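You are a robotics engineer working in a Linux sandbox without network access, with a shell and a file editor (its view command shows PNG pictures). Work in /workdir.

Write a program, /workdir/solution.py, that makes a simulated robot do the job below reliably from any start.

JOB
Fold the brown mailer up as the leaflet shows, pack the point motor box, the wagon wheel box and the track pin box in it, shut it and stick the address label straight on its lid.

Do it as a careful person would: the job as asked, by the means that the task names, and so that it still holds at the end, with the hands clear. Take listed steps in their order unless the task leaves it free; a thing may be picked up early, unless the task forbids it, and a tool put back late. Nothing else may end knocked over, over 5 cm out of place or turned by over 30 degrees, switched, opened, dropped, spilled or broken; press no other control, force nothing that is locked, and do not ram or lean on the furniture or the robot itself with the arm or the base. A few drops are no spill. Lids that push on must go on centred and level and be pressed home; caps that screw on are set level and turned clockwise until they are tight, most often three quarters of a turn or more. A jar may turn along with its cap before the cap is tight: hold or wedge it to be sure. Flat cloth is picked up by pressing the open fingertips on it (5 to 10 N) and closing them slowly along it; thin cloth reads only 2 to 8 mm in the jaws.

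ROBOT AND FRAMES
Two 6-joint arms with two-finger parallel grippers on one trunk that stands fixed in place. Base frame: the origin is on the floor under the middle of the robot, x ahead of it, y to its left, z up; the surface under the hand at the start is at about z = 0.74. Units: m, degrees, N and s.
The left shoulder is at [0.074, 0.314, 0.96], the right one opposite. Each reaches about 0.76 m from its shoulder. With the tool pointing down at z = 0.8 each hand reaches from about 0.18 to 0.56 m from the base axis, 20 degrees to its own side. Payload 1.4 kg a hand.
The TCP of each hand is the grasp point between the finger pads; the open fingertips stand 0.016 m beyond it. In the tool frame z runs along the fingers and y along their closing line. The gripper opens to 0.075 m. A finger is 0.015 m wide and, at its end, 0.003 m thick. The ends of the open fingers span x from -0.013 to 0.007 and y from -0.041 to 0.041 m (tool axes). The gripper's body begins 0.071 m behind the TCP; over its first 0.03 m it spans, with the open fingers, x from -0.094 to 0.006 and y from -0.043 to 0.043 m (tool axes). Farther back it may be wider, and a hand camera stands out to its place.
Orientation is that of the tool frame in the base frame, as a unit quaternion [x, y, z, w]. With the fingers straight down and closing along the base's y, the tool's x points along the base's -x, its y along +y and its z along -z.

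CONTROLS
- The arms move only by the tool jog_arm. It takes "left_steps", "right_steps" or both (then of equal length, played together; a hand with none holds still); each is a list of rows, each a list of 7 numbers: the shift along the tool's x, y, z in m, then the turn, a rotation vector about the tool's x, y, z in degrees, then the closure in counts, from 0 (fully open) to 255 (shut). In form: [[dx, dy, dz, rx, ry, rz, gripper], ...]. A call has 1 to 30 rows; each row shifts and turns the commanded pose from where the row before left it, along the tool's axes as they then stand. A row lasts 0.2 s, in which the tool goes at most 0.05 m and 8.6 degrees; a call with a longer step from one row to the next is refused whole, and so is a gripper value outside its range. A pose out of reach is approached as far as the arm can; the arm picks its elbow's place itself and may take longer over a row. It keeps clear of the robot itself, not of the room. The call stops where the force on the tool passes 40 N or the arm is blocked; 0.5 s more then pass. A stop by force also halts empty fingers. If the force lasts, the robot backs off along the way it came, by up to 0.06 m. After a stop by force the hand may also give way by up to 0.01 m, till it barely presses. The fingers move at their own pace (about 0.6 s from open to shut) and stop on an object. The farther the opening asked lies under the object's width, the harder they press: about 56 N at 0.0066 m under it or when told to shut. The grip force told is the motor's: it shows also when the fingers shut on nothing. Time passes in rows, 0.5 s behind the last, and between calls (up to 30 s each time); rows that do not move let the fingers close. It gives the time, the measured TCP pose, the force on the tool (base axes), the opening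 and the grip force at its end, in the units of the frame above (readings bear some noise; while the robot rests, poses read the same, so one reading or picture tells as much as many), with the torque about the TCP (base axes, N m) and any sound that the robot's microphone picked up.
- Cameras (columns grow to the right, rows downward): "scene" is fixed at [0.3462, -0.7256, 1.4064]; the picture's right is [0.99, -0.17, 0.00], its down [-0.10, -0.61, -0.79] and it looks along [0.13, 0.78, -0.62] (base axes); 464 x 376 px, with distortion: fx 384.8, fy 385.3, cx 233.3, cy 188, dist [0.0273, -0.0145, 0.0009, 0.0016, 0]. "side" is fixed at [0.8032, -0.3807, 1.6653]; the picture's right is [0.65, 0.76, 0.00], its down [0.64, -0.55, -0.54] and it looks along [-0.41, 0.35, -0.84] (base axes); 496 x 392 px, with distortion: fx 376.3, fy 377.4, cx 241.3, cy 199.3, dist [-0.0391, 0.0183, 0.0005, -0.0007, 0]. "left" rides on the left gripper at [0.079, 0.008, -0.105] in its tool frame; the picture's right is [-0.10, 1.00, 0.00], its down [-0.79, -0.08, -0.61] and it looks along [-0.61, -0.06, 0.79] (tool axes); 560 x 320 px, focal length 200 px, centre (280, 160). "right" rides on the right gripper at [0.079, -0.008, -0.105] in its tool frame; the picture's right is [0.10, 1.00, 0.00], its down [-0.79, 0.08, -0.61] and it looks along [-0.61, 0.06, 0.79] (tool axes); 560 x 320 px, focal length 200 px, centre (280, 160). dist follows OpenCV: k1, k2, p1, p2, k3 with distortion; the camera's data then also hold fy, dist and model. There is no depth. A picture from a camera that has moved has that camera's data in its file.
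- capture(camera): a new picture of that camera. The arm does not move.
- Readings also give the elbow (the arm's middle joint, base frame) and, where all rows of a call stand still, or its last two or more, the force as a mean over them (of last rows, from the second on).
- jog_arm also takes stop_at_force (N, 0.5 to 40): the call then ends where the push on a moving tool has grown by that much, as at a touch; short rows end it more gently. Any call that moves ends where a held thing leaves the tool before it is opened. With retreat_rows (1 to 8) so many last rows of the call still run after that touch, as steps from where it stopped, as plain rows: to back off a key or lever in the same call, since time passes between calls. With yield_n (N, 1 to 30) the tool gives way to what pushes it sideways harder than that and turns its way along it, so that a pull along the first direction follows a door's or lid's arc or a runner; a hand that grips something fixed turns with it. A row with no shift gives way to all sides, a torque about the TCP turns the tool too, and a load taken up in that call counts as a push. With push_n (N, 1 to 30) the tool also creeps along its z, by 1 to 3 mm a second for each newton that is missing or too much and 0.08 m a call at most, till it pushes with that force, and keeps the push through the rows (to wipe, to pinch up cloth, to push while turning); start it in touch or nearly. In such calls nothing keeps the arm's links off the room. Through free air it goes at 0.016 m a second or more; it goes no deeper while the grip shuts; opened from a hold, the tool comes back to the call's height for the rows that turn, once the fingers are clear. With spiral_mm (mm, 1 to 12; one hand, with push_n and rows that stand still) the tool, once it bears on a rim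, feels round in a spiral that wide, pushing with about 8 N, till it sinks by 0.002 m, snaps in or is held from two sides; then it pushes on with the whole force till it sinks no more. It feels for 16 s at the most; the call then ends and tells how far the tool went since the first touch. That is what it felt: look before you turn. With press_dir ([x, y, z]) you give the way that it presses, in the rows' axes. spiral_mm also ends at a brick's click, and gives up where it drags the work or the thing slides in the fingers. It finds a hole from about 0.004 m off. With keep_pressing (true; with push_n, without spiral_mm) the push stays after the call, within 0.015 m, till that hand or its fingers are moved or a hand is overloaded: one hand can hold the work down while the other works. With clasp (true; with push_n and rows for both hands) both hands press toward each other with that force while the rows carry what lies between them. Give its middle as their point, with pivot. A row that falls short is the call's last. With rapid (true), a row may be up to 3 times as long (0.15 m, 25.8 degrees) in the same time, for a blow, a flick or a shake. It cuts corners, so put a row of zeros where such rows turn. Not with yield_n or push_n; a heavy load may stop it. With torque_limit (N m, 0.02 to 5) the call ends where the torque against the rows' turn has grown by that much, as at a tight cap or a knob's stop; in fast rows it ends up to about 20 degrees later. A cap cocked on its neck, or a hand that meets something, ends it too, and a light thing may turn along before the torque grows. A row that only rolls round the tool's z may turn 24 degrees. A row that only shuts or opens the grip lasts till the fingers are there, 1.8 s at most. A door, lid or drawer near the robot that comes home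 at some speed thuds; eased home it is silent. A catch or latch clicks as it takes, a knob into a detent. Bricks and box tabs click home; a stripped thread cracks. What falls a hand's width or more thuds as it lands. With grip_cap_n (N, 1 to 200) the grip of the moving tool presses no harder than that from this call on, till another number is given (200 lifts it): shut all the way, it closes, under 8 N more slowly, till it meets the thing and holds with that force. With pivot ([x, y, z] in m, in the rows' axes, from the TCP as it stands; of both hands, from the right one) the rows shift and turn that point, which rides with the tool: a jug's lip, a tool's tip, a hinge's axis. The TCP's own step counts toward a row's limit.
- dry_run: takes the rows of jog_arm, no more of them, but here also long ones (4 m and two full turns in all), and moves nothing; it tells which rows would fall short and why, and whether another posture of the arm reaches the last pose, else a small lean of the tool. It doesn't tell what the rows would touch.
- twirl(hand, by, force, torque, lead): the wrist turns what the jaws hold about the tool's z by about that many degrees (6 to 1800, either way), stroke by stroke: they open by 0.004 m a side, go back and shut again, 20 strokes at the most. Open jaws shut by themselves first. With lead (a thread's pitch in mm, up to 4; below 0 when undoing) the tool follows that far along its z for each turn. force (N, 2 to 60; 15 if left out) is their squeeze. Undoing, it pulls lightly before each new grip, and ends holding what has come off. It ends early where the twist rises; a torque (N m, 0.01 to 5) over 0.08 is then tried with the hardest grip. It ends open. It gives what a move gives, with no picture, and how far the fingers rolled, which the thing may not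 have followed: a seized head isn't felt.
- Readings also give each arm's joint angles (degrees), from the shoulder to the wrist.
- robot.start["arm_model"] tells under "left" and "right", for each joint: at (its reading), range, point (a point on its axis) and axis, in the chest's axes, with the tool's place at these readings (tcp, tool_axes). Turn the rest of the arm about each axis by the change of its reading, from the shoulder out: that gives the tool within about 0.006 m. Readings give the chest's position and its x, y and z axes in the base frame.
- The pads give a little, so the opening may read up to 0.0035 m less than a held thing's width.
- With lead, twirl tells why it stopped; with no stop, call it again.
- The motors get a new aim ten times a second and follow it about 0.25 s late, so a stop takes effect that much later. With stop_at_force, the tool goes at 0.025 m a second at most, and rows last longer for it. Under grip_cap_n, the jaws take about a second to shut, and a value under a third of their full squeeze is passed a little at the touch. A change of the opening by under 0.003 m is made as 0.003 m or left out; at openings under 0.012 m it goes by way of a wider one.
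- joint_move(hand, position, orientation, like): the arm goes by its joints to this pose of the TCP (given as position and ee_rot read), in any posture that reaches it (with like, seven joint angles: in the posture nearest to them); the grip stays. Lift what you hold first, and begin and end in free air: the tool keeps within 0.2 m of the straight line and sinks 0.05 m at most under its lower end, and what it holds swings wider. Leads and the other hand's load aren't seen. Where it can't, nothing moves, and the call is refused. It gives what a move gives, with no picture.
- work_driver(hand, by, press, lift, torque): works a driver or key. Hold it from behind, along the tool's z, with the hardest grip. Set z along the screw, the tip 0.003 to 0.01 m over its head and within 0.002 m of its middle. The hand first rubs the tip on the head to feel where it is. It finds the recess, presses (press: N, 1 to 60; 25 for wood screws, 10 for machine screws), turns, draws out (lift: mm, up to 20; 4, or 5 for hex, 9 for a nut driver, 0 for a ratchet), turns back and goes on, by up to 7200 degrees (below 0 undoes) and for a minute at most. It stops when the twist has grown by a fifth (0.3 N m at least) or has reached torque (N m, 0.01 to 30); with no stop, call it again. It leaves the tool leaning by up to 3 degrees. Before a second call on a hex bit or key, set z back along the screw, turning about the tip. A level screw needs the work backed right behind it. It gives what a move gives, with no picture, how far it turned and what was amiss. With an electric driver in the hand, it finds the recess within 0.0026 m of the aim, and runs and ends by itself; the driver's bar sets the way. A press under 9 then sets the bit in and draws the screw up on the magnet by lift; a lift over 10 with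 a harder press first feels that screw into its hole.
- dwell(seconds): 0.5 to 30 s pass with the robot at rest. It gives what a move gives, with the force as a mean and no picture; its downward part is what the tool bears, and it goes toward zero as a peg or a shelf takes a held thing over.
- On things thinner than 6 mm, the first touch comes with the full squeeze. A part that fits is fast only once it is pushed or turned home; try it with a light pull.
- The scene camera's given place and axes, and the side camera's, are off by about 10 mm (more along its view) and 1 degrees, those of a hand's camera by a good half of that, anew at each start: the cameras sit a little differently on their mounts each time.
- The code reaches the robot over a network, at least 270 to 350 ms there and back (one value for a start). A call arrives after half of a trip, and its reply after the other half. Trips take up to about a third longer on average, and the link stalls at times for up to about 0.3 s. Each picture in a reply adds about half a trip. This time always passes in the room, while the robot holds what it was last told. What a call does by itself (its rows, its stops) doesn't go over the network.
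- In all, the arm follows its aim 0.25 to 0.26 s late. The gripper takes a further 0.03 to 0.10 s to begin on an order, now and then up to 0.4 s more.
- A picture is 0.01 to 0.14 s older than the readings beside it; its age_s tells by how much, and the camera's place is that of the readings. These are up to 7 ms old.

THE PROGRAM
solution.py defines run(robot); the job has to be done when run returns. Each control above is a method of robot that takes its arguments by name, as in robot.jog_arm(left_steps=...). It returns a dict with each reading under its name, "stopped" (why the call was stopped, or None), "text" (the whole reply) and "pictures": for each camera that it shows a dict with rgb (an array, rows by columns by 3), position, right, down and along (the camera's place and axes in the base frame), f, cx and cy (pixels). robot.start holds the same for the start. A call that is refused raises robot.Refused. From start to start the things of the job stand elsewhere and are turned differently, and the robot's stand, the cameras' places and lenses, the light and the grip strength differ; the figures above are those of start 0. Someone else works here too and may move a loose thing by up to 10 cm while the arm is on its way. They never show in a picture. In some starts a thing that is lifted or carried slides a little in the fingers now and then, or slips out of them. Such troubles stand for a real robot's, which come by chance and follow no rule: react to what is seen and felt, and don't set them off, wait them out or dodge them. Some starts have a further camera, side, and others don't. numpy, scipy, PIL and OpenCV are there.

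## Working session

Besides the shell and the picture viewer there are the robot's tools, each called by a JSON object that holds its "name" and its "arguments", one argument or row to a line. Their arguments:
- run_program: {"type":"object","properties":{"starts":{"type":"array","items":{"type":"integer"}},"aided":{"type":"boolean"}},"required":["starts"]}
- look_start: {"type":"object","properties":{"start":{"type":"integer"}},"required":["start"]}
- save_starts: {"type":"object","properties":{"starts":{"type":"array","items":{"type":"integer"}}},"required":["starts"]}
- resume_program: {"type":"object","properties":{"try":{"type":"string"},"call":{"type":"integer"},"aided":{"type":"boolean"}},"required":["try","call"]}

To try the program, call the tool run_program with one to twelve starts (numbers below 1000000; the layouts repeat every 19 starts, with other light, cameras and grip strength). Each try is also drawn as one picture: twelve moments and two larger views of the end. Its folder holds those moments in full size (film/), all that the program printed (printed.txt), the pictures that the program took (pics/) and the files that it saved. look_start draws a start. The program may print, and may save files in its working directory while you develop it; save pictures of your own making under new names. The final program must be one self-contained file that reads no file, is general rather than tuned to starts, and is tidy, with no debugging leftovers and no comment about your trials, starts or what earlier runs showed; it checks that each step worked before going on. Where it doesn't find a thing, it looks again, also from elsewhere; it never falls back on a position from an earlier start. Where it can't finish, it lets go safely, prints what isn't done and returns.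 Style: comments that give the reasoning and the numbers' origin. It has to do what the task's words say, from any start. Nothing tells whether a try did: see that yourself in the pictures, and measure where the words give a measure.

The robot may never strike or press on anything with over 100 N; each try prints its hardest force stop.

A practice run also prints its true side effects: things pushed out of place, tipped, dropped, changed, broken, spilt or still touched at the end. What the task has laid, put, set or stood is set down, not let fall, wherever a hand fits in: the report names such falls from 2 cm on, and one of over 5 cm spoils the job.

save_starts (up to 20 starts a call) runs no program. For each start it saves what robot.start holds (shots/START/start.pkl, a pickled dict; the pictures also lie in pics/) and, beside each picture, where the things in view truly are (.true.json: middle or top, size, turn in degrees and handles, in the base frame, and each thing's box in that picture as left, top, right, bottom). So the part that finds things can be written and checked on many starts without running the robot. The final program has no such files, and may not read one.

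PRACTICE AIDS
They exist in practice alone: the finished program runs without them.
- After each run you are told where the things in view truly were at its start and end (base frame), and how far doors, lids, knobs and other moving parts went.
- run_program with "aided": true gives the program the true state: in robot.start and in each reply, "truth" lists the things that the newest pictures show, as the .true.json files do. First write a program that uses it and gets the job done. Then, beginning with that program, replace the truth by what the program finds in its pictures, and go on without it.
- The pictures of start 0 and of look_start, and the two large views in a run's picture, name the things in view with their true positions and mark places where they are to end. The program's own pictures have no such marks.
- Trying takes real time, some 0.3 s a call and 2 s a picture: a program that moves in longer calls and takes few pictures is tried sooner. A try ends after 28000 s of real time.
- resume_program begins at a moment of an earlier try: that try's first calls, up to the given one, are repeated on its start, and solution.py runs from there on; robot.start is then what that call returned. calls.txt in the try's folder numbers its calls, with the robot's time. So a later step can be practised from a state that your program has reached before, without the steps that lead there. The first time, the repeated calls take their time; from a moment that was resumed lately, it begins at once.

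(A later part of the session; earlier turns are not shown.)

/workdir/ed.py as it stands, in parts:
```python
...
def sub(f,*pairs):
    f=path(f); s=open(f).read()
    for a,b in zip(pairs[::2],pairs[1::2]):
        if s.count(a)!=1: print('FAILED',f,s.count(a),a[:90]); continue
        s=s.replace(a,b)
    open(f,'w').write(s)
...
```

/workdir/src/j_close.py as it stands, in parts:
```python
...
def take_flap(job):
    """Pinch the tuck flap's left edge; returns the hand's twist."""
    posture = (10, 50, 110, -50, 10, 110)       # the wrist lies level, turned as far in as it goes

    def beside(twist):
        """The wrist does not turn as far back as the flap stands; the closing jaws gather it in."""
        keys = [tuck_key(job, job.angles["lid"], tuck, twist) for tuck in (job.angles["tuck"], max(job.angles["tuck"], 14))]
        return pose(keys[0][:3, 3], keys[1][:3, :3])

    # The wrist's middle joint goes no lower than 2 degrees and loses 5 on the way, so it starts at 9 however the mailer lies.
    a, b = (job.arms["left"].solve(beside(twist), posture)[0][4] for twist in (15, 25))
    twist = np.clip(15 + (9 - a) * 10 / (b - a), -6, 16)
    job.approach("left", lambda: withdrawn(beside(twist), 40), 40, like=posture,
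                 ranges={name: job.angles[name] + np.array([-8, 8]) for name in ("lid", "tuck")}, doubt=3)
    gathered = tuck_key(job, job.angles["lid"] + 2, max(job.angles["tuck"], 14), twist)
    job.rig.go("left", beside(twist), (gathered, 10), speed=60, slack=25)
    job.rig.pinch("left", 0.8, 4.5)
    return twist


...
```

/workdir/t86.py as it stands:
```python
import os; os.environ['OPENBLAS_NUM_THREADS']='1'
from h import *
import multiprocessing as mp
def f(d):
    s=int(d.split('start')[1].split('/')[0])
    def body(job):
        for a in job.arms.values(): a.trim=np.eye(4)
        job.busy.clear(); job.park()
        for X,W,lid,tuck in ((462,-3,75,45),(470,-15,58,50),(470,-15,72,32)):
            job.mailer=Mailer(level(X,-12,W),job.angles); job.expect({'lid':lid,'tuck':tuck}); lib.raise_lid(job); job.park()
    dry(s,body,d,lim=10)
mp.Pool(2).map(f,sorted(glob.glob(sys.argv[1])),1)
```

```bash
cd /workdir; cat > e1.py <<'EOF'
from ed import *
sub('j_close','twist = np.clip(15 + (9 - a) * 10 / (b - a), -6, 16)','twist = np.clip(15 + (9 - a) * 10 / max(b - a, 5), -6, 24)')
EOF
python3 e1.py; python3 t86.py 'runs/108_start1[01]*/ck_tuck.pkl' 2>&1 | cut -c1-300; sed -n 125,200p src/g_tray.py; (python3 dr.py pack,close,stick_label 2>&1 | cut -c1-200)
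```

```text
100  | take_flap:l:table=10
101  | Job.approach:l:board=7 take_flap:l:board=8 take_flap:l:table=10
102  | take_flap:l:table=8
105  | take_flap:l:table=10
112  | 
113  | take_flap:l:table=9
    steep = angle > 90 - lean
    out = r - np.interp(angle, (90 - lean, 110 - lean), (depth, max(depth, 13))) if steep else r
    return flap.key(out * cosd(angle) + CARD / 2 * sind(angle), out * sind(angle) + CARD / 2 * (1 - cosd(angle)),
                    np.interp(angle, (90 - lean, max(top, 100)), (lean, 0)), np.interp(angle, (15, 85), pitches),
                    TIP + (0, flap.side * opening / 2, 0 if steep else -depth))


def fold(job, flap, top, spots, opening, force, pitches=(0, 0)):
    """Get a finger under a flap that stands off the table, and bend it over to `top`; the other hand holds the blank down."""
    rig, hand, k, arm = job.rig, flap.hand, flap.side, job.arms[flap.hand]
    pad, rest = TIP + (0, k * opening / 2, 0), job.angles[flap.name]
    angles = np.linspace(max(rest, np.degrees(5.8 / flap.width)), top, 2 + int((top - rest) / 14))

    def outside(lean, out, up):
        return pose(k * out * flap.crease[:3, 1] + up * UP) @ fold_key(flap, angles[0], top, opening, lean, pitches)

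    def pushed(angle, force):
        """Low down, 1.5 N more keep the pad against the edge, which it lifts by friction."""
        push = (0, -k * (force * sind(angle) + 1.5 * cosd(angle) * (angle < 60)), force * cosd(angle))
        return arm.pressing(key(angle), flap.crease[:3, :3] @ push, pad)

    def key(angle):
        return fold_key(flap, angle, top, opening, lean, pitches)

    pitches = job.feasible(hand, [(p, [(fold_key(flap, top, top, opening, 28, p), job.mailer.folded({flap.name: top}))])
                                  for p in np.add.outer((0, 8, 16), pitches)], opening, FINGERS_ON_CARD)
    lean = job.feasible(hand, [(a, [(outside(a, 14, 0), job.mailer)]) for a in (28, 24, 20, 15)], opening, FINGERS_ON_CARD)
    job.hold(other_hand(hand), spots, 23, [key(a) for a in angles[::-3]], [{flap.name: a} for a in angles[::-3]])
    job.approach(hand, lambda: outside(lean, 14, 12), opening)
    rig.skim(hand, outside(lean, 10, 0))
    rig.go(hand, outside(lean, -1.5, 0), speed=50, on=pad)
    rig.go(hand, *(pushed(a, force * min(1, 0.5 + (a - rest) / 60)) for a in angles[1:]), speed=60, on=pad)
    if top > 130:       # now a degree is a mm, so the blank's slip and the wrist's give are taken out
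        job.expect({flap.name: top - 8})
        job.see(other_hand(hand))
        for _ in range(3):
            rig.go(hand, pose(carry(key(top), pad) - carry(arm.now(), pad)) @ arm.true(arm.aim_q), speed=30, on=pad)
    rig.go(hand, *(pushed(a, 0) for a in np.linspace(top, kept(top) - 15, 5)), speed=80, on=pad)
    job.expect({flap.name: kept(top)})
    rig.go(hand, pose(5 * k * flap.crease[:3, 1] + 40 * UP) @ arm.true(arm.aim_q), slack=20)
    job.lift(other_hand(hand))


def kept(peak):
    """The angle that this card keeps after a crease has been bent to `peak`; the rest springs back."""
    return 0.6 * (peak - 12)


def stand_up(job, flap, wanted, least, others=(), **how):
    """Nip and overbend a flat flap until it stands by itself at about the wanted angle."""
    name, tops = flap.name, [10 + wanted / 0.6]

    def act():
        if job.angles[name] < 4:
            nip(job, flap)
        if job.angles[name] > wanted - 25:     # it has fallen short; it must not go too far either
            tops.append(min(tops[-1] + min((wanted - job.angles[name]) / 0.6, 7), 172))
        if job.angles[name] >= 4:
            fold(job, flap, tops[-1], **how)

    def check():
        job.see(flap.hand, {name: (0, 106), **dict.fromkeys(others, (-50, 6))}, least=3 if others else 2, doubt=2.5)
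        return job.angles[name] >= least

    job.insist(f"folding the {name} panel", act, check, 6)


def ear_flap(job, hand):
    return Flap(job, hand + " back ear", hand, 87, SIDE[hand] * EAR_Y, 0, SIDE[hand], 52.1)


def ear_key(job, back, pitch, at=(95, 36)):
    """The right hand on the upright right back ear, by which the back wall is turned."""
    ear = unfold({"back": back, "right back ear": 90})["right back ear"]
    return job.frame @ fork(carry(ear, (at[0], -EAR_Y - at[1], CARD / 2)), 0, pitch, 0, (3, 0, 7))

0 motor(452,-10,0) wheel(452,-10,0) pin(452,-10,0) wings(452,-10,0) tuck(452,-10,0) shut(452,-10,0) stuck(452,-10,0) | tuck_in:r:right wing=3 crease_tuck:r:lid=4 tuck_in:r:lid=4 crease_tuck:r:tuck=5 c
    grip -1 wagon wheel box -334.0 -0.882947592858927 45
1 motor(452,-10,0) wheel(452,-10,0) pin(452,-10,0) wings(452,-10,0) tuck(452,-10,0) shut(452,-10,0) stuck(452,-10,0) | take_box:l:stand=-1 put_box:l:stand=-1 Job.travel:l:stand=-1 Job.travel:l:tuck=2 
2 motor(452,-10,0) wheel(452,-10,0) pin(452,-10,0) wings(452,-10,0) tuck(452,-10,0) shut(452,-10,0) stuck(452,-10,0) | tuck_in:r:right wing=3 crease_tuck:r:lid=4 tuck_in:r:lid=4 crease_tuck:r:tuck=5 c
3 motor(452,-10,0) wheel(452,-10,0) pin(452,-10,0) wings(452,-10,0) tuck(452,-10,0) shut(452,-10,0) stuck(452,-10,0) | tuck_in:r:right wing=3 crease_tuck:r:lid=4 tuck_in:r:lid=4 crease_tuck:r:tuck=5 c
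    grip -7 (38, 12, 1)
5 motor(452,-10,0) wheel(452,-10,0) pin(452,-10,0) wings(452,-10,0) tuck(452,-10,0) shut(452,-10,0) stuck(452,-10,0) | tuck_in:r:right wing=3 crease_tuck:r:lid=4 tuck_in:r:lid=4 crease_tuck:r:tuck=5 c
4 motor(452,-10,0) wheel(452,-10,0) pin(452,-10,0) wings(452,-10,0) tuck(452,-10,0) shut(452,-10,0) stuck(452,-10,0) | tuck_in:r:right wing=3 crease_tuck:r:lid=4 tuck_in:r:lid=4 crease_tuck:r:tuck=5 c
7 motor(452,-10,0) wheel(452,-10,0) pin(452,-10,0) wings(452,-10,0) tuck(452,-10,0) shut(452,-10,0) stuck(452,-10,0) | tuck_in:r:right wing=3 crease_tuck:r:lid=4 tuck_in:r:lid=4 crease_tuck:r:tuck=5 c
    grip -3 (45, 24, 1)
6 motor(452,-10,0) wheel(452,-10,0) pin(452,-10,0) wings(452,-10,0) tuck(452,-10,0) shut(452,-10,0) stuck(452,-10,0) | tuck_in:r:right wing=3 crease_tuck:r:lid=4 tuck_in:r:lid=4 crease_tuck:r:tuck=5 c
8 motor(452,-10,0) wheel(452,-10,0) pin(452,-10,0) wings(452,-10,0) tuck(452,-10,0) shut(452,-10,0) stuck(452,-10,0) | tuck_in:r:right wing=3 crease_tuck:r:lid=4 tuck_in:r:lid=4 crease_tuck:r:tuck=5 c
    grip -3 (45, -12, -1)
9 motor(452,-10,0) wheel(452,-10,0) pin(452,-10,0) wings(452,-10,0) tuck(452,-10,0) shut(452,-10,0) stuck(452,-10,0) | tuck_in:r:right wing=3 crease_tuck:r:lid=4 tuck_in:r:lid=4 crease_tuck:r:tuck=5 c
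    grip -3 (52, 0, -1)
11 motor(452,-10,0) wheel(452,-10,0) pin(452,-10,0) wings(452,-10,0) tuck(452,-10,0) shut(452,-10,0) stuck(452,-10,0) | tuck_in:r:right wing=3 crease_tuck:r:lid=4 tuck_in:r:lid=4 crease_tuck:r:tuck=5 
    grip -2 track pin box -90.00000000000001 -0.6946583704589973 60
    grip -3 (38, 24, 1)
10 motor(452,-10,0) wheel(452,-10,0) pin(452,-10,0) wings(452,-10,0) tuck(452,-10,0) shut(452,-10,0) stuck(452,-10,0) | tuck_in:r:right wing=3 crease_tuck:r:lid=4 tuck_in:r:lid=4 crease_tuck:r:tuck=5 
13 motor(452,-10,0) wheel(452,-10,0) pin(452,-10,0) wings(452,-10,0) tuck(452,-10,0) shut(452,-10,0) stuck(452,-10,0) | tuck_in:r:right wing=3 crease_tuck:r:lid=4 tuck_in:r:lid=4 crease_tuck:r:tuck=5 
    grip -3 (45, 24, 1)
12 motor(452,-10,0) wheel(452,-10,0) pin(452,-10,0) wings(452,-10,0) tuck(452,-10,0) shut(452,-10,0) stuck(452,-10,0) | tuck_in:r:right wing=3 crease_tuck:r:lid=4 tuck_in:r:lid=4 crease_tuck:r:tuck=5 
    grip -3 (45, 24, 1)
14 motor(452,-10,0) wheel(452,-10,0) pin(452,-10,0) wings(452,-10,0) tuck(452,-10,0) shut(452,-10,0) stuck(452,-10,0) | tuck_in:r:right wing=3 crease_tuck:r:lid=4 tuck_in:r:lid=4 crease_tuck:r:tuck=5 
    grip -2 point motor box 0.0 -0.6946583704589973 50
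    grip -3 (45, 24, 1)
15 motor(452,-10,0) wheel(452,-10,0) pin(452,-10,0) wings(452,-10,0) tuck(452,-10,0) shut(452,-10,0) stuck(452,-10,0) | take_box:l:stand=-2 Job.travel:l:stand=1 tuck_in:r:right wing=3 crease_tuck:r:li
16 motor(452,-10,0) wheel(452,-10,0) pin(452,-10,0) wings(452,-10,0) tuck(452,-10,0) shut(452,-10,0) stuck(452,-10,0) | tuck_in:r:right wing=3 crease_tuck:r:lid=4 tuck_in:r:lid=4 crease_tuck:r:tuck=5 
17 motor(452,-10,0) wheel(452,-10,0) pin(452,-10,0) wings(452,-10,0) tuck(452,-10,0) shut(452,-10,0) stuck(452,-10,0) | tuck_in:r:right wing=3 crease_tuck:r:lid=4 tuck_in:r:lid=4 crease_tuck:r:tuck=5 
18 motor(452,-10,0) wheel(452,-10,0) pin(452,-10,0) wings(452,-10,0) tuck(452,-10,0) shut(452,-10,0) stuck(452,-10,0) | tuck_in:r:right wing=3 crease_tuck:r:lid=4 tuck_in:r:lid=4 crease_tuck:r:tuck=5 
```

```bash
cd /workdir; cat solution.py; grep -H MODE runs/108_*/log.txt
```

```text
import os; os.environ['OPENBLAS_NUM_THREADS']='1'
import sys; sys.path.insert(0,'/workdir')
import h as H
from h import *
cv2.setNumThreads(1)
def body0(job):
    survey(job)
    mode=int(job.frame[0,3])%4; log('MODE',mode); real=H.lib.side_station
    if mode in(1,2): H.lib.side_station=lambda job,hand,y: job.station((394,12,-4),(8,20,3),[{'back':90}])
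    fold_ends(job); H.lib.side_station=real
    if mode==2: job.let_go(); job.see()
    fold_sides(job)
    pack(job)
    close(job)
    stick_label(job)
def run(robot): pick(robot,[(None,body0)])
runs/108_start100/log.txt:MODE 2
runs/108_start101/log.txt:MODE 1
runs/108_start102/log.txt:MODE 2
runs/108_start105/log.txt:MODE 0
runs/108_start112/log.txt:MODE 3
runs/108_start113/log.txt:MODE 0
runs/108_start123/log.txt:MODE 0
runs/108_start95/log.txt:MODE 0
runs/108_start96/log.txt:MODE 3
runs/108_start97/log.txt:MODE 3
runs/108_start98/log.txt:MODE 1
runs/108_start99/log.txt:MODE 1
```

```bash
cd /workdir; ./mk "survey(job)
mode=int(job.frame[0,3])%3; log('MODE',mode); real=H.lib.tuck_in
def forced(job):
    H.lib.tuck_in=real; H.lib.press_lid(job); raise Trouble('forced')
if mode==1: H.lib.tuck_in=forced
>fold_ends"; tail -12 solution.py
```

```text
def body0(job):
    survey(job)
    mode=int(job.frame[0,3])%3; log('MODE',mode); real=H.lib.tuck_in
    def forced(job):
        H.lib.tuck_in=real; H.lib.press_lid(job); raise Trouble('forced')
    if mode==1: H.lib.tuck_in=forced
    fold_ends(job)
    fold_sides(job)
    pack(job)
    close(job)
    stick_label(job)
def run(robot): pick(robot,[(None,body0)])
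```

{"name": "run_program", "arguments": {
  "starts": [96,97,102,123,103,106,107,108,109,110,111,114],
  "aided": true
}}

```text
start 96: the program ran to its end; ended at 1320 s after 890 calls; force stops 0; side effects: none; picture: runs/109_start96/film.png
truly, at the start (base frame, m): brown mailer middle [0.28, 0.033, 0.741], turned -68.0 degrees; point motor box middle [0.299, 0.508, 0.754], turned 14.0 degrees; brown mailer inside top [0.284, 0.034, 0.743], turned -68.0 degrees; wagon wheel box middle [0.318, 0.429, 0.754], turned 14.0 degrees; track pin box middle [0.338, 0.349, 0.754], turned 14.0 degrees; address label middle [0.411, -0.299, 0.815], turned -113.0 degrees; brown mailer front wall middle [0.194, -0.001, 0.741], turned to -0.0 degrees (shut 90.0, open 0.0); brown mailer back wall middle [0.367, 0.067, 0.741], turned to -0.0 degrees (shut 90.0, open 0.0); brown mailer right outer wall middle [0.328, -0.088, 0.741], turned to -0.0 degrees (shut 90.0, open 0.0); brown mailer right front ear middle [0.237, -0.108, 0.741], turned to -0.0 degrees (shut 90.0, open 0.0); brown mailer left outer wall middle [0.232, 0.154, 0.741], turned to -0.0 degrees (shut 90.0, open 0.0); brown mailer left front ear middle [0.153, 0.106, 0.741], turned to -0.0 degrees (shut 90.0, open 0.0); brown mailer right back ear middle [0.408, -0.041, 0.741], turned to 0.0 degrees (shut 90.0, open 0.0); brown mailer right wall top middle [0.343, -0.125, 0.741], turned to 0.0 degrees (shut 90.0, open 0.0); brown mailer left back ear middle [0.323, 0.174, 0.741], turned to 0.0 degrees (shut 90.0, open 0.0); brown mailer left wall top middle [0.218, 0.191, 0.741], turned to 0.0 degrees (shut 90.0, open 0.0)
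truly, at the end (base frame, m): address label middle [0.457, -0.031, 0.814], turned -93.0 degrees; order board middle [0.319, 0.432, 0.743], turned 14.0 degrees; label feeder middle [0.451, -0.316, 0.777], turned -113.0 degrees; brown mailer right wall top middle [0.451, -0.098, 0.814], turned to 94.7 degrees (shut 90.0, open 0.0); brown mailer right outer wall middle [0.451, -0.102, 0.778], turned to 89.7 degrees (shut 90.0, open 0.0); brown mailer right inner wall middle [0.452, -0.095, 0.778], turned to 84.8 degrees (shut 90.0, open 0.0); brown mailer right lid wing middle [0.454, -0.091, 0.785], turned to 89.2 degrees (shut 90.0, open 0.0); brown mailer left wall top middle [0.463, 0.082, 0.814], turned to 94.7 degrees (shut 90.0, open 0.0); brown mailer left outer wall middle [0.463, 0.085, 0.778], turned to 89.7 degrees (shut 90.0, open 0.0); brown mailer left inner wall middle [0.463, 0.078, 0.778], turned to 84.8 degrees (shut 90.0, open 0.0); brown mailer left lid wing middle [0.464, 0.074, 0.785], turned to 89.2 degrees (shut 90.0, open 0.0); brown mailer lid middle [0.458, -0.008, 0.812], turned to 91.5 degrees (shut 90.0, open 0.0); brown mailer front wall middle [0.4, -0.005, 0.778], turned to 89.4 degrees (shut 90.0, open 0.0); brown mailer tuck flap middle [0.403, -0.005, 0.777], turned to 88.2 degrees (shut 90.0, open 0.0); brown mailer back wall middle [0.513, -0.012, 0.778], turned to 90.9 degrees (shut 90.0, open 0.0)
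truly, parts that move: brown mailer front wall turns from 90 (shut) to 0 (open) degrees: -0 at the start, -0 to 154.3 on the way, 89.4 at the end; brown mailer back wall turns from 90 (shut) to 0 (open) degrees: -0 at the start, -0 to 92.4 on the way, 90.9 at the end; brown mailer right outer wall turns from 90 (shut) to 0 (open) degrees: -0 at the start, -1 to 90.3 on the way, 89.7 at the end; brown mailer right front ear turns from 90 (shut) to 0 (open) degrees: -0 at the start, -47.2 to 161.7 on the way, 89.5 at the end; brown mailer left outer wall turns from 90 (shut) to 0 (open) degrees: -0 at the start, -0.1 to 90.3 on the way, 89.7 at the end; brown mailer left front ear turns from 90 (shut) to 0 (open) degrees: -0 at the start, -47.2 to 161.2 on the way, 89.5 at the end; brown mailer right back ear turns from 90 (shut) to 0 (open) degrees: 0 at the start, 0 to 164.9 on the way, 89.5 at the end; brown mailer right wall top turns from 90 (shut) to 0 (open) degrees: 0 at the start, -1.3 to 99.2 on the way, 94.7 at the end

start 97: the program ran to its end; ended at 1287 s after 874 calls; force stops 0; side effects: none; picture: runs/109_start97/film.png
truly, at the start (base frame, m): brown mailer middle [0.381, -0.021, 0.741], turned -90.0 degrees; point motor box middle [0.488, 0.444, 0.754], turned -35.0 degrees; brown mailer inside top [0.385, -0.021, 0.743], turned -90.0 degrees; wagon wheel box middle [0.441, 0.376, 0.754], turned -35.0 degrees; track pin box middle [0.394, 0.309, 0.754], turned -35.0 degrees; address label middle [0.452, -0.401, 0.815], turned -81.0 degrees; brown mailer left inner wall middle [0.381, 0.188, 0.741], turned to 0.0 degrees (shut 90.0, open 0.0); brown mailer left wall top middle [0.381, 0.148, 0.741], turned to 0.0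 degrees (shut 90.0, open 0.0); label feeder middle [0.494, -0.394, 0.777], turned -81.0 degrees; brown mailer left front ear middle [0.289, 0.094, 0.741], turned to -0.0 degrees (shut 90.0, open 0.0); brown mailer left outer wall middle [0.381, 0.109, 0.741], turned to -0.0 degrees (shut 90.0, open 0.0); brown mailer right inner wall middle [0.381, -0.231, 0.741], turned to 0.0 degrees (shut 90.0, open 0.0); order board middle [0.442, 0.378, 0.743], turned -35.0 degrees; brown mailer right wall top middle [0.381, -0.191, 0.741], turned to 0.0 degrees (shut 90.0, open 0.0); brown mailer left back ear middle [0.473, 0.094, 0.741], turned to 0.0 degrees (shut 90.0, open 0.0); brown mailer right front ear middle [0.29, -0.137, 0.741], turned to -0.0 degrees (shut 90.0, open 0.0)
truly, at the end (base frame, m): address label middle [0.461, -0.033, 0.814], turned -94.0 degrees; order board middle [0.444, 0.378, 0.743], turned -35.0 degrees; label feeder middle [0.494, -0.394, 0.777], turned -81.0 degrees; brown mailer right wall top middle [0.459, -0.103, 0.814], turned to 93.2 degrees (shut 90.0, open 0.0); brown mailer right outer wall middle [0.459, -0.106, 0.778], turned to 89.6 degrees (shut 90.0, open 0.0); brown mailer right inner wall middle [0.46, -0.099, 0.778], turned to 86.3 degrees (shut 90.0, open 0.0); brown mailer right lid wing middle [0.462, -0.095, 0.785], turned to 89.2 degrees (shut 90.0, open 0.0); brown mailer left wall top middle [0.474, 0.077, 0.814], turned to 93.2 degrees (shut 90.0, open 0.0); brown mailer left outer wall middle [0.474, 0.08, 0.778], turned to 89.6 degrees (shut 90.0, open 0.0); brown mailer left inner wall middle [0.474, 0.073, 0.778], turned to 86.3 degrees (shut 90.0, open 0.0); brown mailer left lid wing middle [0.475, 0.069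, 0.785], turned to 89.2 degrees (shut 90.0, open 0.0); brown mailer lid middle [0.467, -0.013, 0.812], turned to 91.5 degrees (shut 90.0, open 0.0); brown mailer front wall middle [0.41, -0.008, 0.778], turned to 89.4 degrees (shut 90.0, open 0.0); brown mailer tuck flap middle [0.413, -0.008, 0.777], turned to 88.2 degrees (shut 90.0, open 0.0)
truly, parts that move: brown mailer left inner wall turns from 90 (shut) to 0 (open) degrees: 0 at the start, -0.4 to 107.3 on the way, 86.3 at the end; brown mailer left wall top turns from 90 (shut) to 0 (open) degrees: 0 at the start, -0.3 to 99.2 on the way, 93.2 at the end; brown mailer left front ear turns from 90 (shut) to 0 (open) degrees: -0 at the start, -48.9 to 161.6 on the way, 89.5 at the end; brown mailer left outer wall turns from 90 (shut) to 0 (open) degrees: -0 at the start, -1.1 to 90.3 on the way, 89.6 at the end; brown mailer right inner wall turns from 90 (shut) to 0 (open) degrees: 0 at the start, -0.7 to 110.5 on the way, 86.3 at the end; brown mailer right wall top turns from 90 (shut) to 0 (open) degrees: 0 at the start, -0.6 to 99.4 on the way, 93.2 at the end; brown mailer left back ear turns from 90 (shut) to 0 (open) degrees: 0 at the start, 0 to 162.9 on the way, 89.5 at the end; brown mailer right front ear turns from 90 (shut) to 0 (open) degrees: -0 at the start, -48.9 to 161.4 on the way, 89.5 at the end

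start 102: the program ran to its end; ended at 1124 s after 802 calls; force stops 0; side effects: none; picture: runs/109_start102/film.png
truly, at the start (base frame, m): brown mailer middle [0.294, 0.077, 0.741], turned -78.0 degrees; point motor box middle [0.357, 0.486, 0.754], turned 73.0 degrees; brown mailer inside top [0.298, 0.078, 0.743], turned -78.0 degrees; wagon wheel box middle [0.435, 0.462, 0.754], turned 73.0 degrees; track pin box middle [0.513, 0.438, 0.754], turned 73.0 degrees; address label middle [0.438, -0.267, 0.815], turned -120.0 degrees; brown mailer front wall middle [0.203, 0.058, 0.741], turned to 0.0 degrees (shut 90.0, open 0.0); brown mailer right front ear middle [0.228, -0.055, 0.741], turned to -0.0 degrees (shut 90.0, open 0.0); brown mailer right outer wall middle [0.321, -0.05, 0.741], turned to -0.0 degrees (shut 90.0, open 0.0); brown mailer back wall middle [0.385, 0.097, 0.741], turned to -0.0 degrees (shut 90.0, open 0.0); brown mailer right wall top middle [0.329, -0.089, 0.741], turned to 0.0 degrees (shut 90.0, open 0.0); brown mailer right back ear middle [0.407, -0.016, 0.741], turned to 0.0 degrees (shut 90.0, open 0.0); brown mailer left front ear middle [0.18, 0.171, 0.741], turned to -0.0 degrees (shut 90.0, open 0.0); brown mailer left outer wall middle [0.267, 0.204, 0.741], turned to -0.0 degrees (shut 90.0, open 0.0); brown mailer right inner wall middle [0.337, -0.127, 0.741], turned to 0.0 degrees (shut 90.0, open 0.0); brown mailer left back ear middle [0.359, 0.209, 0.741], turned to 0.0 degrees (shut 90.0, open 0.0)
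truly, at the end (base frame, m): brown mailer middle [0.51, -0.033, 0.741], turned -93.0 degrees; point motor box middle [0.515, -0.039, 0.751], turned -5.0 degrees; brown mailer inside top [0.514, -0.033, 0.743], turned -93.0 degrees; wagon wheel box middle [0.52, -0.035, 0.768], turned -5.0 degrees; track pin box middle [0.528, -0.033, 0.784], turned -4.0 degrees; address label middle [0.438, -0.267, 0.815], turned -120.0 degrees; label feeder middle [0.475, -0.289, 0.777], turned -120.0 degrees; order board middle [0.438, 0.465, 0.743], turned 73.0 degrees; brown mailer right lid wing middle [0.505, -0.115, 0.838], turned to 88.3 degrees (shut 90.0, open 0.0); brown mailer right wall top middle [0.506, -0.123, 0.814], turned to 93.9 degrees (shut 90.0, open 0.0); brown mailer right outer wall middle [0.506, -0.126, 0.778], turned to 89.6 degrees (shut 90.0, open 0.0); brown mailer right inner wall middle [0.506, -0.119, 0.778], turned to 85.5 degrees (shut 90.0, open 0.0); brown mailer tuck flap middle [0.461, -0.031, 0.904], turned to 37.7 degrees (shut 90.0, open 0.0); brown mailer lid middle [0.529, -0.034, 0.856], turned to 40.1 degrees (shut 90.0, open 0.0); brown mailer left lid wing middle [0.513, 0.05, 0.838], turned to 88.3 degrees (shut 90.0, open 0.0); brown mailer left wall top middle [0.514, 0.057, 0.814], turned to 93.8 degrees (shut 90.0, open 0.0)
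truly, parts that move: brown mailer front wall turns from 90 (shut) to 0 (open) degrees: 0 at the start, 0 to 154.8 on the way, 89.5 at the end; brown mailer right front ear turns from 90 (shut) to 0 (open) degrees: -0 at the start, -48.8 to 161.3 on the way, 89.5 at the end; brown mailer right outer wall turns from 90 (shut) to 0 (open) degrees: -0 at the start, -0.8 to 90.3 on the way, 89.6 at the end; brown mailer back wall turns from 90 (shut) to 0 (open) degrees: -0 at the start, -0 to 92.4 on the way, 90.9 at the end; brown mailer right wall top turns from 90 (shut) to 0 (open) degrees: 0 at the start, -1 to 99.2 on the way, 93.9 at the end; brown mailer right back ear turns from 90 (shut) to 0 (open) degrees: 0 at the start, 0 to 165.2 on the way, 89.5 at the end; brown mailer left front ear turns from 90 (shut) to 0 (open) degrees: -0 at the start, -48.8 to 160.8 on the way, 89.5 at the end; brown mailer left outer wall turns from 90 (shut) to 0 (open) degrees: -0 at the start, -2 to 90.3 on the way, 89.6 at the end

start 123: the program ran to its end; ended at 1362 s after 972 calls; force stops 1, the hardest at 43 N; side effects: none; picture: runs/109_start123/film.png
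truly, at the start (base frame, m): brown mailer middle [0.331, -0.071, 0.741], turned -98.0 degrees; point motor box middle [0.609, 0.331, 0.754], turned -46.0 degrees; brown mailer inside top [0.335, -0.072, 0.743], turned -98.0 degrees; wagon wheel box middle [0.55, 0.273, 0.754], turned -46.0 degrees; track pin box middle [0.492, 0.216, 0.754], turned -46.0 degrees; address label middle [0.418, -0.453, 0.815], turned -86.0 degrees; brown mailer right outer wall middle [0.314, -0.2, 0.741], turned to -0.0 degrees (shut 90.0, open 0.0); brown mailer front wall middle [0.239, -0.059, 0.741], turned to 0.0 degrees (shut 90.0, open 0.0); brown mailer right front ear middle [0.225, -0.173, 0.741], turned to -0.0 degrees (shut 90.0, open 0.0); brown mailer right wall top middle [0.309, -0.24, 0.741], turned to 0.0 degrees (shut 90.0, open 0.0); brown mailer back wall middle [0.424, -0.084, 0.741], turned to -0.0 degrees (shut 90.0, open 0.0); brown mailer right back ear middle [0.407, -0.198, 0.741], turned to 0.0 degrees (shut 90.0, open 0.0); brown mailer right inner wall middle [0.304, -0.279, 0.741], turned to 0.0 degrees (shut 90.0, open 0.0); brown mailer left front ear middle [0.256, 0.055, 0.741], turned to -0.0 degrees (shut 90.0, open 0.0); brown mailer left outer wall middle [0.348, 0.058, 0.741], turned to -0.0 degrees (shut 90.0, open 0.0); brown mailer left back ear middle [0.437, 0.031, 0.741], turned to 0.0 degrees (shut 90.0, open 0.0)
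truly, at the end (base frame, m): address label middle [0.445, -0.037, 0.814], turned -92.0 degrees; label feeder middle [0.461, -0.45, 0.777], turned -86.0 degrees; brown mailer right wall top middle [0.442, -0.102, 0.814], turned to 94.7 degrees (shut 90.0, open 0.0); order board middle [0.554, 0.275, 0.743], turned -46.0 degrees; brown mailer right outer wall middle [0.442, -0.106, 0.778], turned to 89.7 degrees (shut 90.0, open 0.0); brown mailer right inner wall middle [0.442, -0.098, 0.778], turned to 84.8 degrees (shut 90.0, open 0.0); brown mailer right lid wing middle [0.444, -0.094, 0.785], turned to 89.2 degrees (shut 90.0, open 0.0); brown mailer left wall top middle [0.445, 0.078, 0.814], turned to 93.0 degrees (shut 90.0, open 0.0); brown mailer left outer wall middle [0.445, 0.081, 0.778], turned to 89.7 degrees (shut 90.0, open 0.0); brown mailer left inner wall middle [0.445, 0.075, 0.778], turned to 87.1 degrees (shut 90.0, open 0.0); brown mailer left lid wing middle [0.447, 0.071, 0.785], turned to 88.5 degrees (shut 90.0, open 0.0); brown mailer lid middle [0.444, -0.012, 0.812], turned to 91.5 degrees (shut 90.0, open 0.0); brown mailer front wall middle [0.387, -0.011, 0.778], turned to 89.4 degrees (shut 90.0, open 0.0); brown mailer back wall middle [0.499, -0.013, 0.778], turned to 90.9 degrees (shut 90.0, open 0.0)
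truly, parts that move: brown mailer right outer wall turns from 90 (shut) to 0 (open) degrees: -0 at the start, -0.1 to 90.3 on the way, 89.7 at the end; brown mailer front wall turns from 90 (shut) to 0 (open) degrees: 0 at the start, 0 to 150.8 on the way, 89.4 at the end; brown mailer right front ear turns from 90 (shut) to 0 (open) degrees: -0 at the start, -33.7 to 160.9 on the way, 89.5 at the end; brown mailer right wall top turns from 90 (shut) to 0 (open) degrees: 0 at the start, -0.4 to 99.5 on the way, 94.7 at the end; brown mailer back wall turns from 90 (shut) to 0 (open) degrees: -0 at the start, -0 to 92.4 on the way, 90.9 at the end; brown mailer right back ear turns from 90 (shut) to 0 (open) degrees: 0 at the start, 0 to 167.2 on the way, 89.5 at the end; brown mailer right inner wall turns from 90 (shut) to 0 (open) degrees: 0 at the start, -0.5 to 104.7 on the way, 84.8 at the end; brown mailer left front ear turns from 90 (shut) to 0 (open) degrees: -0 at the start, -33.7 to 161.4 on the way, 89.5 at the end

start 103: the program ran to its end; ended at 1030 s after 703 calls; force stops 0; side effects: none; picture: runs/109_start103/film.png
truly, at the start (base frame, m): brown mailer middle [0.436, 0.028, 0.741], turned -93.0 degrees; point motor box middle [0.53, 0.509, 0.754], turned -21.0 degrees; brown mailer inside top [0.44, 0.028, 0.743], turned -93.0 degrees; wagon wheel box middle [0.501, 0.432, 0.754], turned -21.0 degrees; track pin box middle [0.471, 0.355, 0.754], turned -21.0 degrees; address label middle [0.488, -0.339, 0.815], turned -86.0 degrees; brown mailer right front ear middle [0.339, -0.082, 0.741], turned to -0.0 degrees (shut 90.0, open 0.0); brown mailer front wall middle [0.343, 0.033, 0.741], turned to 0.0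 degrees (shut 90.0, open 0.0); brown mailer right outer wall middle [0.43, -0.101, 0.741], turned to -0.0 degrees (shut 90.0, open 0.0); brown mailer right wall top middle [0.428, -0.141, 0.741], turned to 0.0 degrees (shut 90.0, open 0.0); brown mailer right inner wall middle [0.426, -0.18, 0.741], turned to 0.0 degrees (shut 90.0, open 0.0); brown mailer left front ear middle [0.35, 0.148, 0.741], turned to -0.0 degrees (shut 90.0, open 0.0); brown mailer right back ear middle [0.522, -0.091, 0.741], turned to 0.0 degrees (shut 90.0, open 0.0); brown mailer back wall middle [0.529, 0.024, 0.741], turned to -0.0 degrees (shut 90.0, open 0.0); brown mailer left outer wall middle [0.442, 0.158, 0.741], turned to -0.0 degrees (shut 90.0, open 0.0); order board middle [0.501, 0.434, 0.743], turned -21.0 degrees
truly, at the end (base frame, m): brown mailer middle [0.455, -0.009, 0.741], turned -91.0 degrees; point motor box middle [0.459, -0.01, 0.751], turned -1.0 degrees; brown mailer inside top [0.459, -0.009, 0.743], turned -91.0 degrees; wagon wheel box middle [0.407, 0.11, 0.748], turned 0.0 degrees; track pin box middle [0.473, 0.356, 0.754], turned -21.0 degrees; address label middle [0.488, -0.339, 0.815], turned -86.0 degrees; order board middle [0.503, 0.435, 0.743], turned -21.0 degrees; label feeder middle [0.531, -0.336, 0.777], turned -86.0 degrees
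truly, parts that move: brown mailer right front ear turns from 90 (shut) to 0 (open) degrees: -0 at the start, -74.9 to 160.7 on the way, 89.5 at the end; brown mailer front wall turns from 90 (shut) to 0 (open) degrees: 0 at the start, 0 to 162.3 on the way, 90.7 at the end; brown mailer right outer wall turns from 90 (shut) to 0 (open) degrees: -0 at the start, -0.1 to 90.3 on the way, 89.7 at the end; brown mailer right wall top turns from 90 (shut) to 0 (open) degrees: 0 at the start, -0.3 to 99.4 on the way, 80.7 at the end; brown mailer right inner wall turns from 90 (shut) to 0 (open) degrees: 0 at the start, -0.4 to 109.6 on the way, 98.7 at the end; brown mailer left front ear turns from 90 (shut) to 0 (open) degrees: -0 at the start, -74.9 to 161 on the way, 89.5 at the end; brown mailer right back ear turns from 90 (shut) to 0 (open) degrees: 0 at the start, 0 to 164.8 on the way, 89.5 at the end; brown mailer back wall turns from 90 (shut) to 0 (open) degrees: -0 at the start, -0 to 92.4 on the way, 89.5 at the end

start 106: the program ran to its end; ended at 1260 s after 841 calls; force stops 0; side effects: none; picture: runs/109_start106/film.png
truly, at the start (base frame, m): brown mailer middle [0.279, -0.02, 0.741], turned -74.0 degrees; point motor box middle [0.524, 0.347, 0.754], turned -83.0 degrees; brown mailer inside top [0.282, -0.019, 0.743], turned -74.0 degrees; wagon wheel box middle [0.443, 0.337, 0.754], turned -83.0 degrees; track pin box middle [0.361, 0.328, 0.754], turned -83.0 degrees; address label middle [0.382, -0.382, 0.815], turned -94.0 degrees; brown mailer front wall middle [0.189, -0.046, 0.741], turned to 0.0 degrees (shut 90.0, open 0.0); brown mailer right outer wall middle [0.314, -0.145, 0.741], turned to -0.0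 degrees (shut 90.0, open 0.0); brown mailer back wall middle [0.368, 0.005, 0.741], turned to -0.0 degrees (shut 90.0, open 0.0); brown mailer right front ear middle [0.222, -0.156, 0.741], turned to -0.0 degrees (shut 90.0, open 0.0); brown mailer right back ear middle [0.398, -0.106, 0.741], turned to 0.0 degrees (shut 90.0, open 0.0); brown mailer right wall top middle [0.325, -0.184, 0.741], turned to 0.0 degrees (shut 90.0, open 0.0); brown mailer left back ear middle [0.335, 0.116, 0.741], turned to 0.0 degrees (shut 90.0, open 0.0); brown mailer left outer wall middle [0.243, 0.105, 0.741], turned to -0.0 degrees (shut 90.0, open 0.0); brown mailer left inner wall middle [0.221, 0.181, 0.741], turned to 0.0 degrees (shut 90.0, open 0.0); brown mailer left front ear middle [0.159, 0.065, 0.741], turned to -0.0 degrees (shut 90.0, open 0.0)
truly, at the end (base frame, m): brown mailer middle [0.51, -0.024, 0.741], turned -89.0 degrees; track pin box middle [0.521, -0.025, 0.784], turned -1.0 degrees; address label middle [0.382, -0.382, 0.815], turned -94.0 degrees; label feeder middle [0.425, -0.385, 0.777], turned -94.0 degrees; order board middle [0.445, 0.337, 0.743], turned -83.0 degrees; brown mailer left lid wing middle [0.506, 0.059, 0.835], turned to 88.3 degrees (shut 90.0, open 0.0); brown mailer left wall top middle [0.507, 0.066, 0.814], turned to 94.1 degrees (shut 90.0, open 0.0); brown mailer left outer wall middle [0.507, 0.069, 0.778], turned to 89.6 degrees (shut 90.0, open 0.0); brown mailer tuck flap middle [0.456, -0.026, 0.895], turned to 42.5 degrees (shut 90.0, open 0.0); brown mailer right lid wing middle [0.51, -0.107, 0.835], turned to 88.3 degrees (shut 90.0, open 0.0)
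truly, parts that move: brown mailer front wall turns from 90 (shut) to 0 (open) degrees: 0 at the start, 0 to 154.5 on the way, 89.9 at the end; brown mailer right outer wall turns from 90 (shut) to 0 (open) degrees: -0 at the start, -0.1 to 90.3 on the way, 89.6 at the end; brown mailer back wall turns from 90 (shut) to 0 (open) degrees: -0 at the start, -0 to 92.4 on the way, 90.7 at the end; brown mailer right front ear turns from 90 (shut) to 0 (open) degrees: -0 at the start, -47.1 to 160.9 on the way, 89.5 at the end; brown mailer right back ear turns from 90 (shut) to 0 (open) degrees: 0 at the start, 0 to 162.8 on the way, 89.5 at the end; brown mailer right wall top turns from 90 (shut) to 0 (open) degrees: 0 at the start, -0.2 to 99.3 on the way, 93.4 at the end; brown mailer left back ear turns from 90 (shut) to 0 (open) degrees: 0 at the start, 0 to 164.4 on the way, 89.5 at the end; brown mailer left outer wall turns from 90 (shut) to 0 (open) degrees: -0 at the start, -2 to 90.3 on the way, 89.6 at the end

start 107: the program ran to its end; ended at 1361 s after 890 calls; force stops 0; side effects: none; picture: runs/109_start107/film.png
truly, at the start (base frame, m): brown mailer middle [0.387, -0.019, 0.741], turned -96.0 degrees; point motor box middle [0.513, 0.347, 0.754], turned 99.0 degrees; brown mailer inside top [0.391, -0.019, 0.743], turned -96.0 degrees; wagon wheel box middle [0.594, 0.36, 0.754], turned 99.0 degrees; track pin box middle [0.675, 0.372, 0.754], turned 99.0 degrees; address label middle [0.5, -0.393, 0.815], turned -67.0 degrees; brown mailer right front ear middle [0.284, -0.124, 0.741], turned to -0.0 degrees (shut 90.0, open 0.0); brown mailer right outer wall middle [0.374, -0.148, 0.741], turned to -0.0 degrees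 (shut 90.0, open 0.0); brown mailer front wall middle [0.294, -0.01, 0.741], turned to 0.0 degrees (shut 90.0, open 0.0); brown mailer right wall top middle [0.37, -0.188, 0.741], turned to 0.0 degrees (shut 90.0, open 0.0); brown mailer right inner wall middle [0.366, -0.227, 0.741], turned to 0.0 degrees (shut 90.0, open 0.0); brown mailer right back ear middle [0.466, -0.143, 0.741], turned to 0.0 degrees (shut 90.0, open 0.0); brown mailer back wall middle [0.479, -0.028, 0.741], turned to -0.0 degrees (shut 90.0, open 0.0); brown mailer left front ear middle [0.307, 0.105, 0.741], turned to -0.0 degrees (shut 90.0, open 0.0); brown mailer left outer wall middle [0.399, 0.111, 0.741], turned to -0.0 degrees (shut 90.0, open 0.0); brown mailer right lid wing middle [0.559, -0.146, 0.741], turned to 0.0 degrees (shut 90.0, open 0.0)
truly, at the end (base frame, m): address label middle [0.466, -0.034, 0.814], turned -94.0 degrees; label feeder middle [0.54, -0.376, 0.777], turned -67.0 degrees; brown mailer right wall top middle [0.459, -0.102, 0.814], turned to 92.8 degrees (shut 90.0, open 0.0); order board middle [0.594, 0.359, 0.743], turned 99.0 degrees; brown mailer right outer wall middle [0.458, -0.105, 0.778], turned to 89.6 degrees (shut 90.0, open 0.0); brown mailer right inner wall middle [0.459, -0.098, 0.778], turned to 86.7 degrees (shut 90.0, open 0.0); brown mailer right lid wing middle [0.461, -0.094, 0.785], turned to 89.0 degrees (shut 90.0, open 0.0); brown mailer left wall top middle [0.471, 0.078, 0.814], turned to 93.6 degrees (shut 90.0, open 0.0); brown mailer left outer wall middle [0.471, 0.082, 0.778], turned to 89.6 degrees (shut 90.0, open 0.0); brown mailer left inner wall middle [0.471, 0.075, 0.778], turned to 85.8 degrees (shut 90.0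, open 0.0); brown mailer lid middle [0.465, -0.012, 0.812], turned to 91.5 degrees (shut 90.0, open 0.0); brown mailer front wall middle [0.408, -0.008, 0.778], turned to 89.4 degrees (shut 90.0, open 0.0); brown mailer back wall middle [0.52, -0.015, 0.778], turned to 91.0 degrees (shut 90.0, open 0.0)
truly, parts that move: brown mailer right front ear turns from 90 (shut) to 0 (open) degrees: -0 at the start, -42.3 to 161.5 on the way, 89.5 at the end; brown mailer right outer wall turns from 90 (shut) to 0 (open) degrees: -0 at the start, -0.4 to 90.3 on the way, 89.6 at the end; brown mailer front wall turns from 90 (shut) to 0 (open) degrees: 0 at the start, 0 to 152.7 on the way, 89.4 at the end; brown mailer right wall top turns from 90 (shut) to 0 (open) degrees: 0 at the start, -0.8 to 99.3 on the way, 92.8 at the end; brown mailer right inner wall turns from 90 (shut) to 0 (open) degrees: 0 at the start, -0.8 to 110.8 on the way, 86.7 at the end; brown mailer right back ear turns from 90 (shut) to 0 (open) degrees: 0 at the start, 0 to 166.9 on the way, 89.5 at the end; brown mailer back wall turns from 90 (shut) to 0 (open) degrees: -0 at the start, -0 to 92.4 on the way, 91 at the end; brown mailer left front ear turns from 90 (shut) to 0 (open) degrees: -0 at the start, -42.3 to 160.6 on the way, 89.5 at the end

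start 108: the program ran to its end; ended at 1107 s after 758 calls; force stops 3, the hardest at 46 N; side effects: none; picture: runs/109_start108/film.png
truly, at the start (base frame, m): brown mailer middle [0.427, -0.017, 0.741], turned -85.0 degrees; point motor box middle [0.391, 0.358, 0.754], turned 107.0 degrees; brown mailer inside top [0.431, -0.017, 0.743], turned -85.0 degrees; wagon wheel box middle [0.469, 0.382, 0.754], turned 107.0 degrees; track pin box middle [0.548, 0.406, 0.754], turned 107.0 degrees; address label middle [0.546, -0.371, 0.815], turned -90.0 degrees; brown mailer front wall middle [0.335, -0.026, 0.741], turned to 0.0 degrees (shut 90.0, open 0.0); brown mailer right front ear middle [0.347, -0.14, 0.741], turned to -0.0 degrees (shut 90.0, open 0.0); brown mailer right outer wall middle [0.44, -0.146, 0.741], turned to -0.0 degrees (shut 90.0, open 0.0); brown mailer right wall top middle [0.443, -0.186, 0.741], turned to 0.0 degrees (shut 90.0, open 0.0); brown mailer left front ear middle [0.325, 0.089, 0.741], turned to -0.0 degrees (shut 90.0, open 0.0); brown mailer right inner wall middle [0.447, -0.225, 0.741], turned to 0.0 degrees (shut 90.0, open 0.0); brown mailer right back ear middle [0.529, -0.123, 0.741], turned to 0.0 degrees (shut 90.0, open 0.0); brown mailer back wall middle [0.52, -0.008, 0.741], turned to -0.0 degrees (shut 90.0, open 0.0); brown mailer left outer wall middle [0.415, 0.112, 0.741], turned to -0.0 degrees (shut 90.0, open 0.0); brown mailer left wall top middle [0.411, 0.152, 0.741], turned to 0.0 degrees (shut 90.0, open 0.0)
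truly, at the end (base frame, m): brown mailer middle [0.326, 0.117, 0.779], turned -110.0 degrees; point motor box middle [0.391, 0.358, 0.754], turned 107.0 degrees; brown mailer inside top [0.329, 0.116, 0.777], turned -110.0 degrees; wagon wheel box middle [0.469, 0.382, 0.754], turned 107.0 degrees; track pin box middle [0.548, 0.406, 0.754], turned 107.0 degrees; address label middle [0.546, -0.371, 0.815], turned -90.0 degrees; brown mailer left inner wall middle [0.421, 0.275, 0.819], turned to 58.5 degrees (shut 90.0, open 0.0); brown mailer left wall top middle [0.394, 0.27, 0.792], turned to 1.8 degrees (shut 90.0, open 0.0); brown mailer left front ear middle [0.356, 0.205, 0.83], turned to 84.1 degrees (shut 90.0, open 0.0); brown mailer left outer wall middle [0.375, 0.236, 0.785], turned to 13.6 degrees (shut 90.0, open 0.0); order board middle [0.468, 0.382, 0.743], turned 107.0 degrees; brown mailer front wall middle [0.305, 0.125, 0.846], turned to 83.5 degrees (shut 90.0, open 0.0); brown mailer left back ear middle [0.429, 0.174, 0.767], turned to 92.8 degrees (shut 90.0, open 0.0); label feeder middle [0.589, -0.371, 0.777], turned -90.0 degrees; brown mailer right inner wall middle [0.254, -0.079, 0.78], turned to -0.0 degrees (shut 90.0, open 0.0); brown mailer left lid wing middle [0.523, 0.161, 0.742], turned to 0.1 degrees (shut 90.0, open 0.0)
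truly, parts that move: brown mailer front wall turns from 90 (shut) to 0 (open) degrees: 0 at the start, 0 to 162.2 on the way, 83.5 at the end; brown mailer right front ear turns from 90 (shut) to 0 (open) degrees: -0 at the start, -75 to 161.2 on the way, 86.4 at the end; brown mailer right outer wall turns from 90 (shut) to 0 (open) degrees: -0 at the start, -0.5 to 5.9 on the way, 0 at the end; brown mailer right wall top turns from 90 (shut) to 0 (open) degrees: 0 at the start, 0 to 1.4 on the way, 0.4 at the end; brown mailer left front ear turns from 90 (shut) to 0 (open) degrees: -0 at the start, -75 to 160.5 on the way, 84.1 at the end; brown mailer right inner wall turns from 90 (shut) to 0 (open) degrees: 0 at the start, 0 to 0.2 on the way, -0 at the end; brown mailer right back ear turns from 90 (shut) to 0 (open) degrees: 0 at the start, 0 to 164.3 on the way, 83.7 at the end; brown mailer back wall turns from 90 (shut) to 0 (open) degrees: -0 at the start, -0 to 92.5 on the way, 41.2 at the end

start 109: the program ran to its end; ended at 583 s after 414 calls; force stops 0; side effects: none; picture: runs/109_start109/film.png
truly, at the start (base frame, m): brown mailer middle [0.249, -0.017, 0.741], turned -102.0 degrees; point motor box middle [0.435, 0.436, 0.754], turned 2.0 degrees; brown mailer inside top [0.253, -0.018, 0.743], turned -102.0 degrees; wagon wheel box middle [0.439, 0.354, 0.754], turned 2.0 degrees; track pin box middle [0.442, 0.272, 0.754], turned 2.0 degrees; address label middle [0.357, -0.433, 0.815], turned -68.0 degrees; brown mailer back wall middle [0.341, -0.036, 0.741], turned to -0.0 degrees (shut 90.0, open 0.0); brown mailer right outer wall middle [0.223, -0.144, 0.741], turned to -0.0 degrees (shut 90.0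, open 0.0); brown mailer right back ear middle [0.316, -0.148, 0.741], turned to 0.0 degrees (shut 90.0, open 0.0); brown mailer front wall middle [0.159, 0.002, 0.741], turned to 0.0 degrees (shut 90.0, open 0.0); brown mailer right wall top middle [0.215, -0.183, 0.741], turned to 0.0 degrees (shut 90.0, open 0.0); brown mailer right front ear middle [0.136, -0.111, 0.741], turned to -0.0 degrees (shut 90.0, open 0.0); brown mailer left inner wall middle [0.292, 0.188, 0.741], turned to 0.0 degrees (shut 90.0, open 0.0); brown mailer lid middle [0.43, -0.054, 0.741], turned to -0.0 degrees (shut 90.0, open 0.0); brown mailer left back ear middle [0.362, 0.077, 0.741], turned to 0.0 degrees (shut 90.0, open 0.0); brown mailer left outer wall middle [0.276, 0.11, 0.741], turned to -0.0 degrees (shut 90.0, open 0.0)
truly, at the end (base frame, m): brown mailer middle [0.408, 0.202, 0.778], turned -4.0 degrees; point motor box middle [0.43, 0.478, 0.754], turned -2.0 degrees; brown mailer inside top [0.408, 0.206, 0.777], turned -4.0 degrees; wagon wheel box middle [0.295, 0.471, 0.748], turned -38.0 degrees; track pin box middle [0.286, 0.407, 0.748], turned -5.0 degrees; address label middle [0.357, -0.433, 0.815], turned -68.0 degrees; brown mailer left lid wing middle [0.31, 0.383, 0.759], turned to 1.1 degrees (shut 90.0, open 0.0); brown mailer left back ear middle [0.324, 0.288, 0.776], turned to 92.7 degrees (shut 90.0, open 0.0); brown mailer lid middle [0.419, 0.377, 0.758], turned to -0.4 degrees (shut 90.0, open 0.0); brown mailer left front ear middle [0.295, 0.169, 0.846], turned to -36.5 degrees (shut 90.0, open 0.0); brown mailer tuck flap middle [0.425, 0.464, 0.765], turned to 0.1 degrees (shut 90.0, open 0.0); brown mailer left outer wall middle [0.278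, 0.212, 0.781], turned to 5.8 degrees (shut 90.0, open 0.0); brown mailer front wall middle [0.406, 0.175, 0.838], turned to 91.7 degrees (shut 90.0, open 0.0); brown mailer back wall middle [0.413, 0.286, 0.751], turned to 37.8 degrees (shut 90.0, open 0.0); brown mailer left wall top middle [0.239, 0.217, 0.784], turned to 0.4 degrees (shut 90.0, open 0.0); order board middle [0.439, 0.356, 0.743], turned 2.0 degrees
truly, parts that move: brown mailer back wall turns from 90 (shut) to 0 (open) degrees: -0 at the start, -0 to 92.4 on the way, 37.8 at the end; brown mailer right outer wall turns from 90 (shut) to 0 (open) degrees: -0 at the start, -0.2 to 0.3 on the way, 0.2 at the end; brown mailer right back ear turns from 90 (shut) to 0 (open) degrees: 0 at the start, 0 to 162.5 on the way, 89.3 at the end; brown mailer front wall turns from 90 (shut) to 0 (open) degrees: 0 at the start, 0 to 162.2 on the way, 91.7 at the end; brown mailer right wall top turns from 90 (shut) to 0 (open) degrees: 0 at the start, 0 to 1.2 on the way, 0.5 at the end; brown mailer right front ear turns from 90 (shut) to 0 (open) degrees: -0 at the start, -75 to 0.3 on the way, -36.4 at the end; brown mailer left inner wall turns from 90 (shut) to 0 (open) degrees: 0 at the start, 0 to 8.3 on the way, 0.6 at the end; brown mailer lid turns from 90 (shut) to 0 (open) degrees: -0 at the start, -0.6 to 0.1 on the way, -0.4 at the end

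start 110: the program ran to its end; ended at 1289 s after 877 calls; force stops 0; side effects: none; picture: runs/109_start110/film.png
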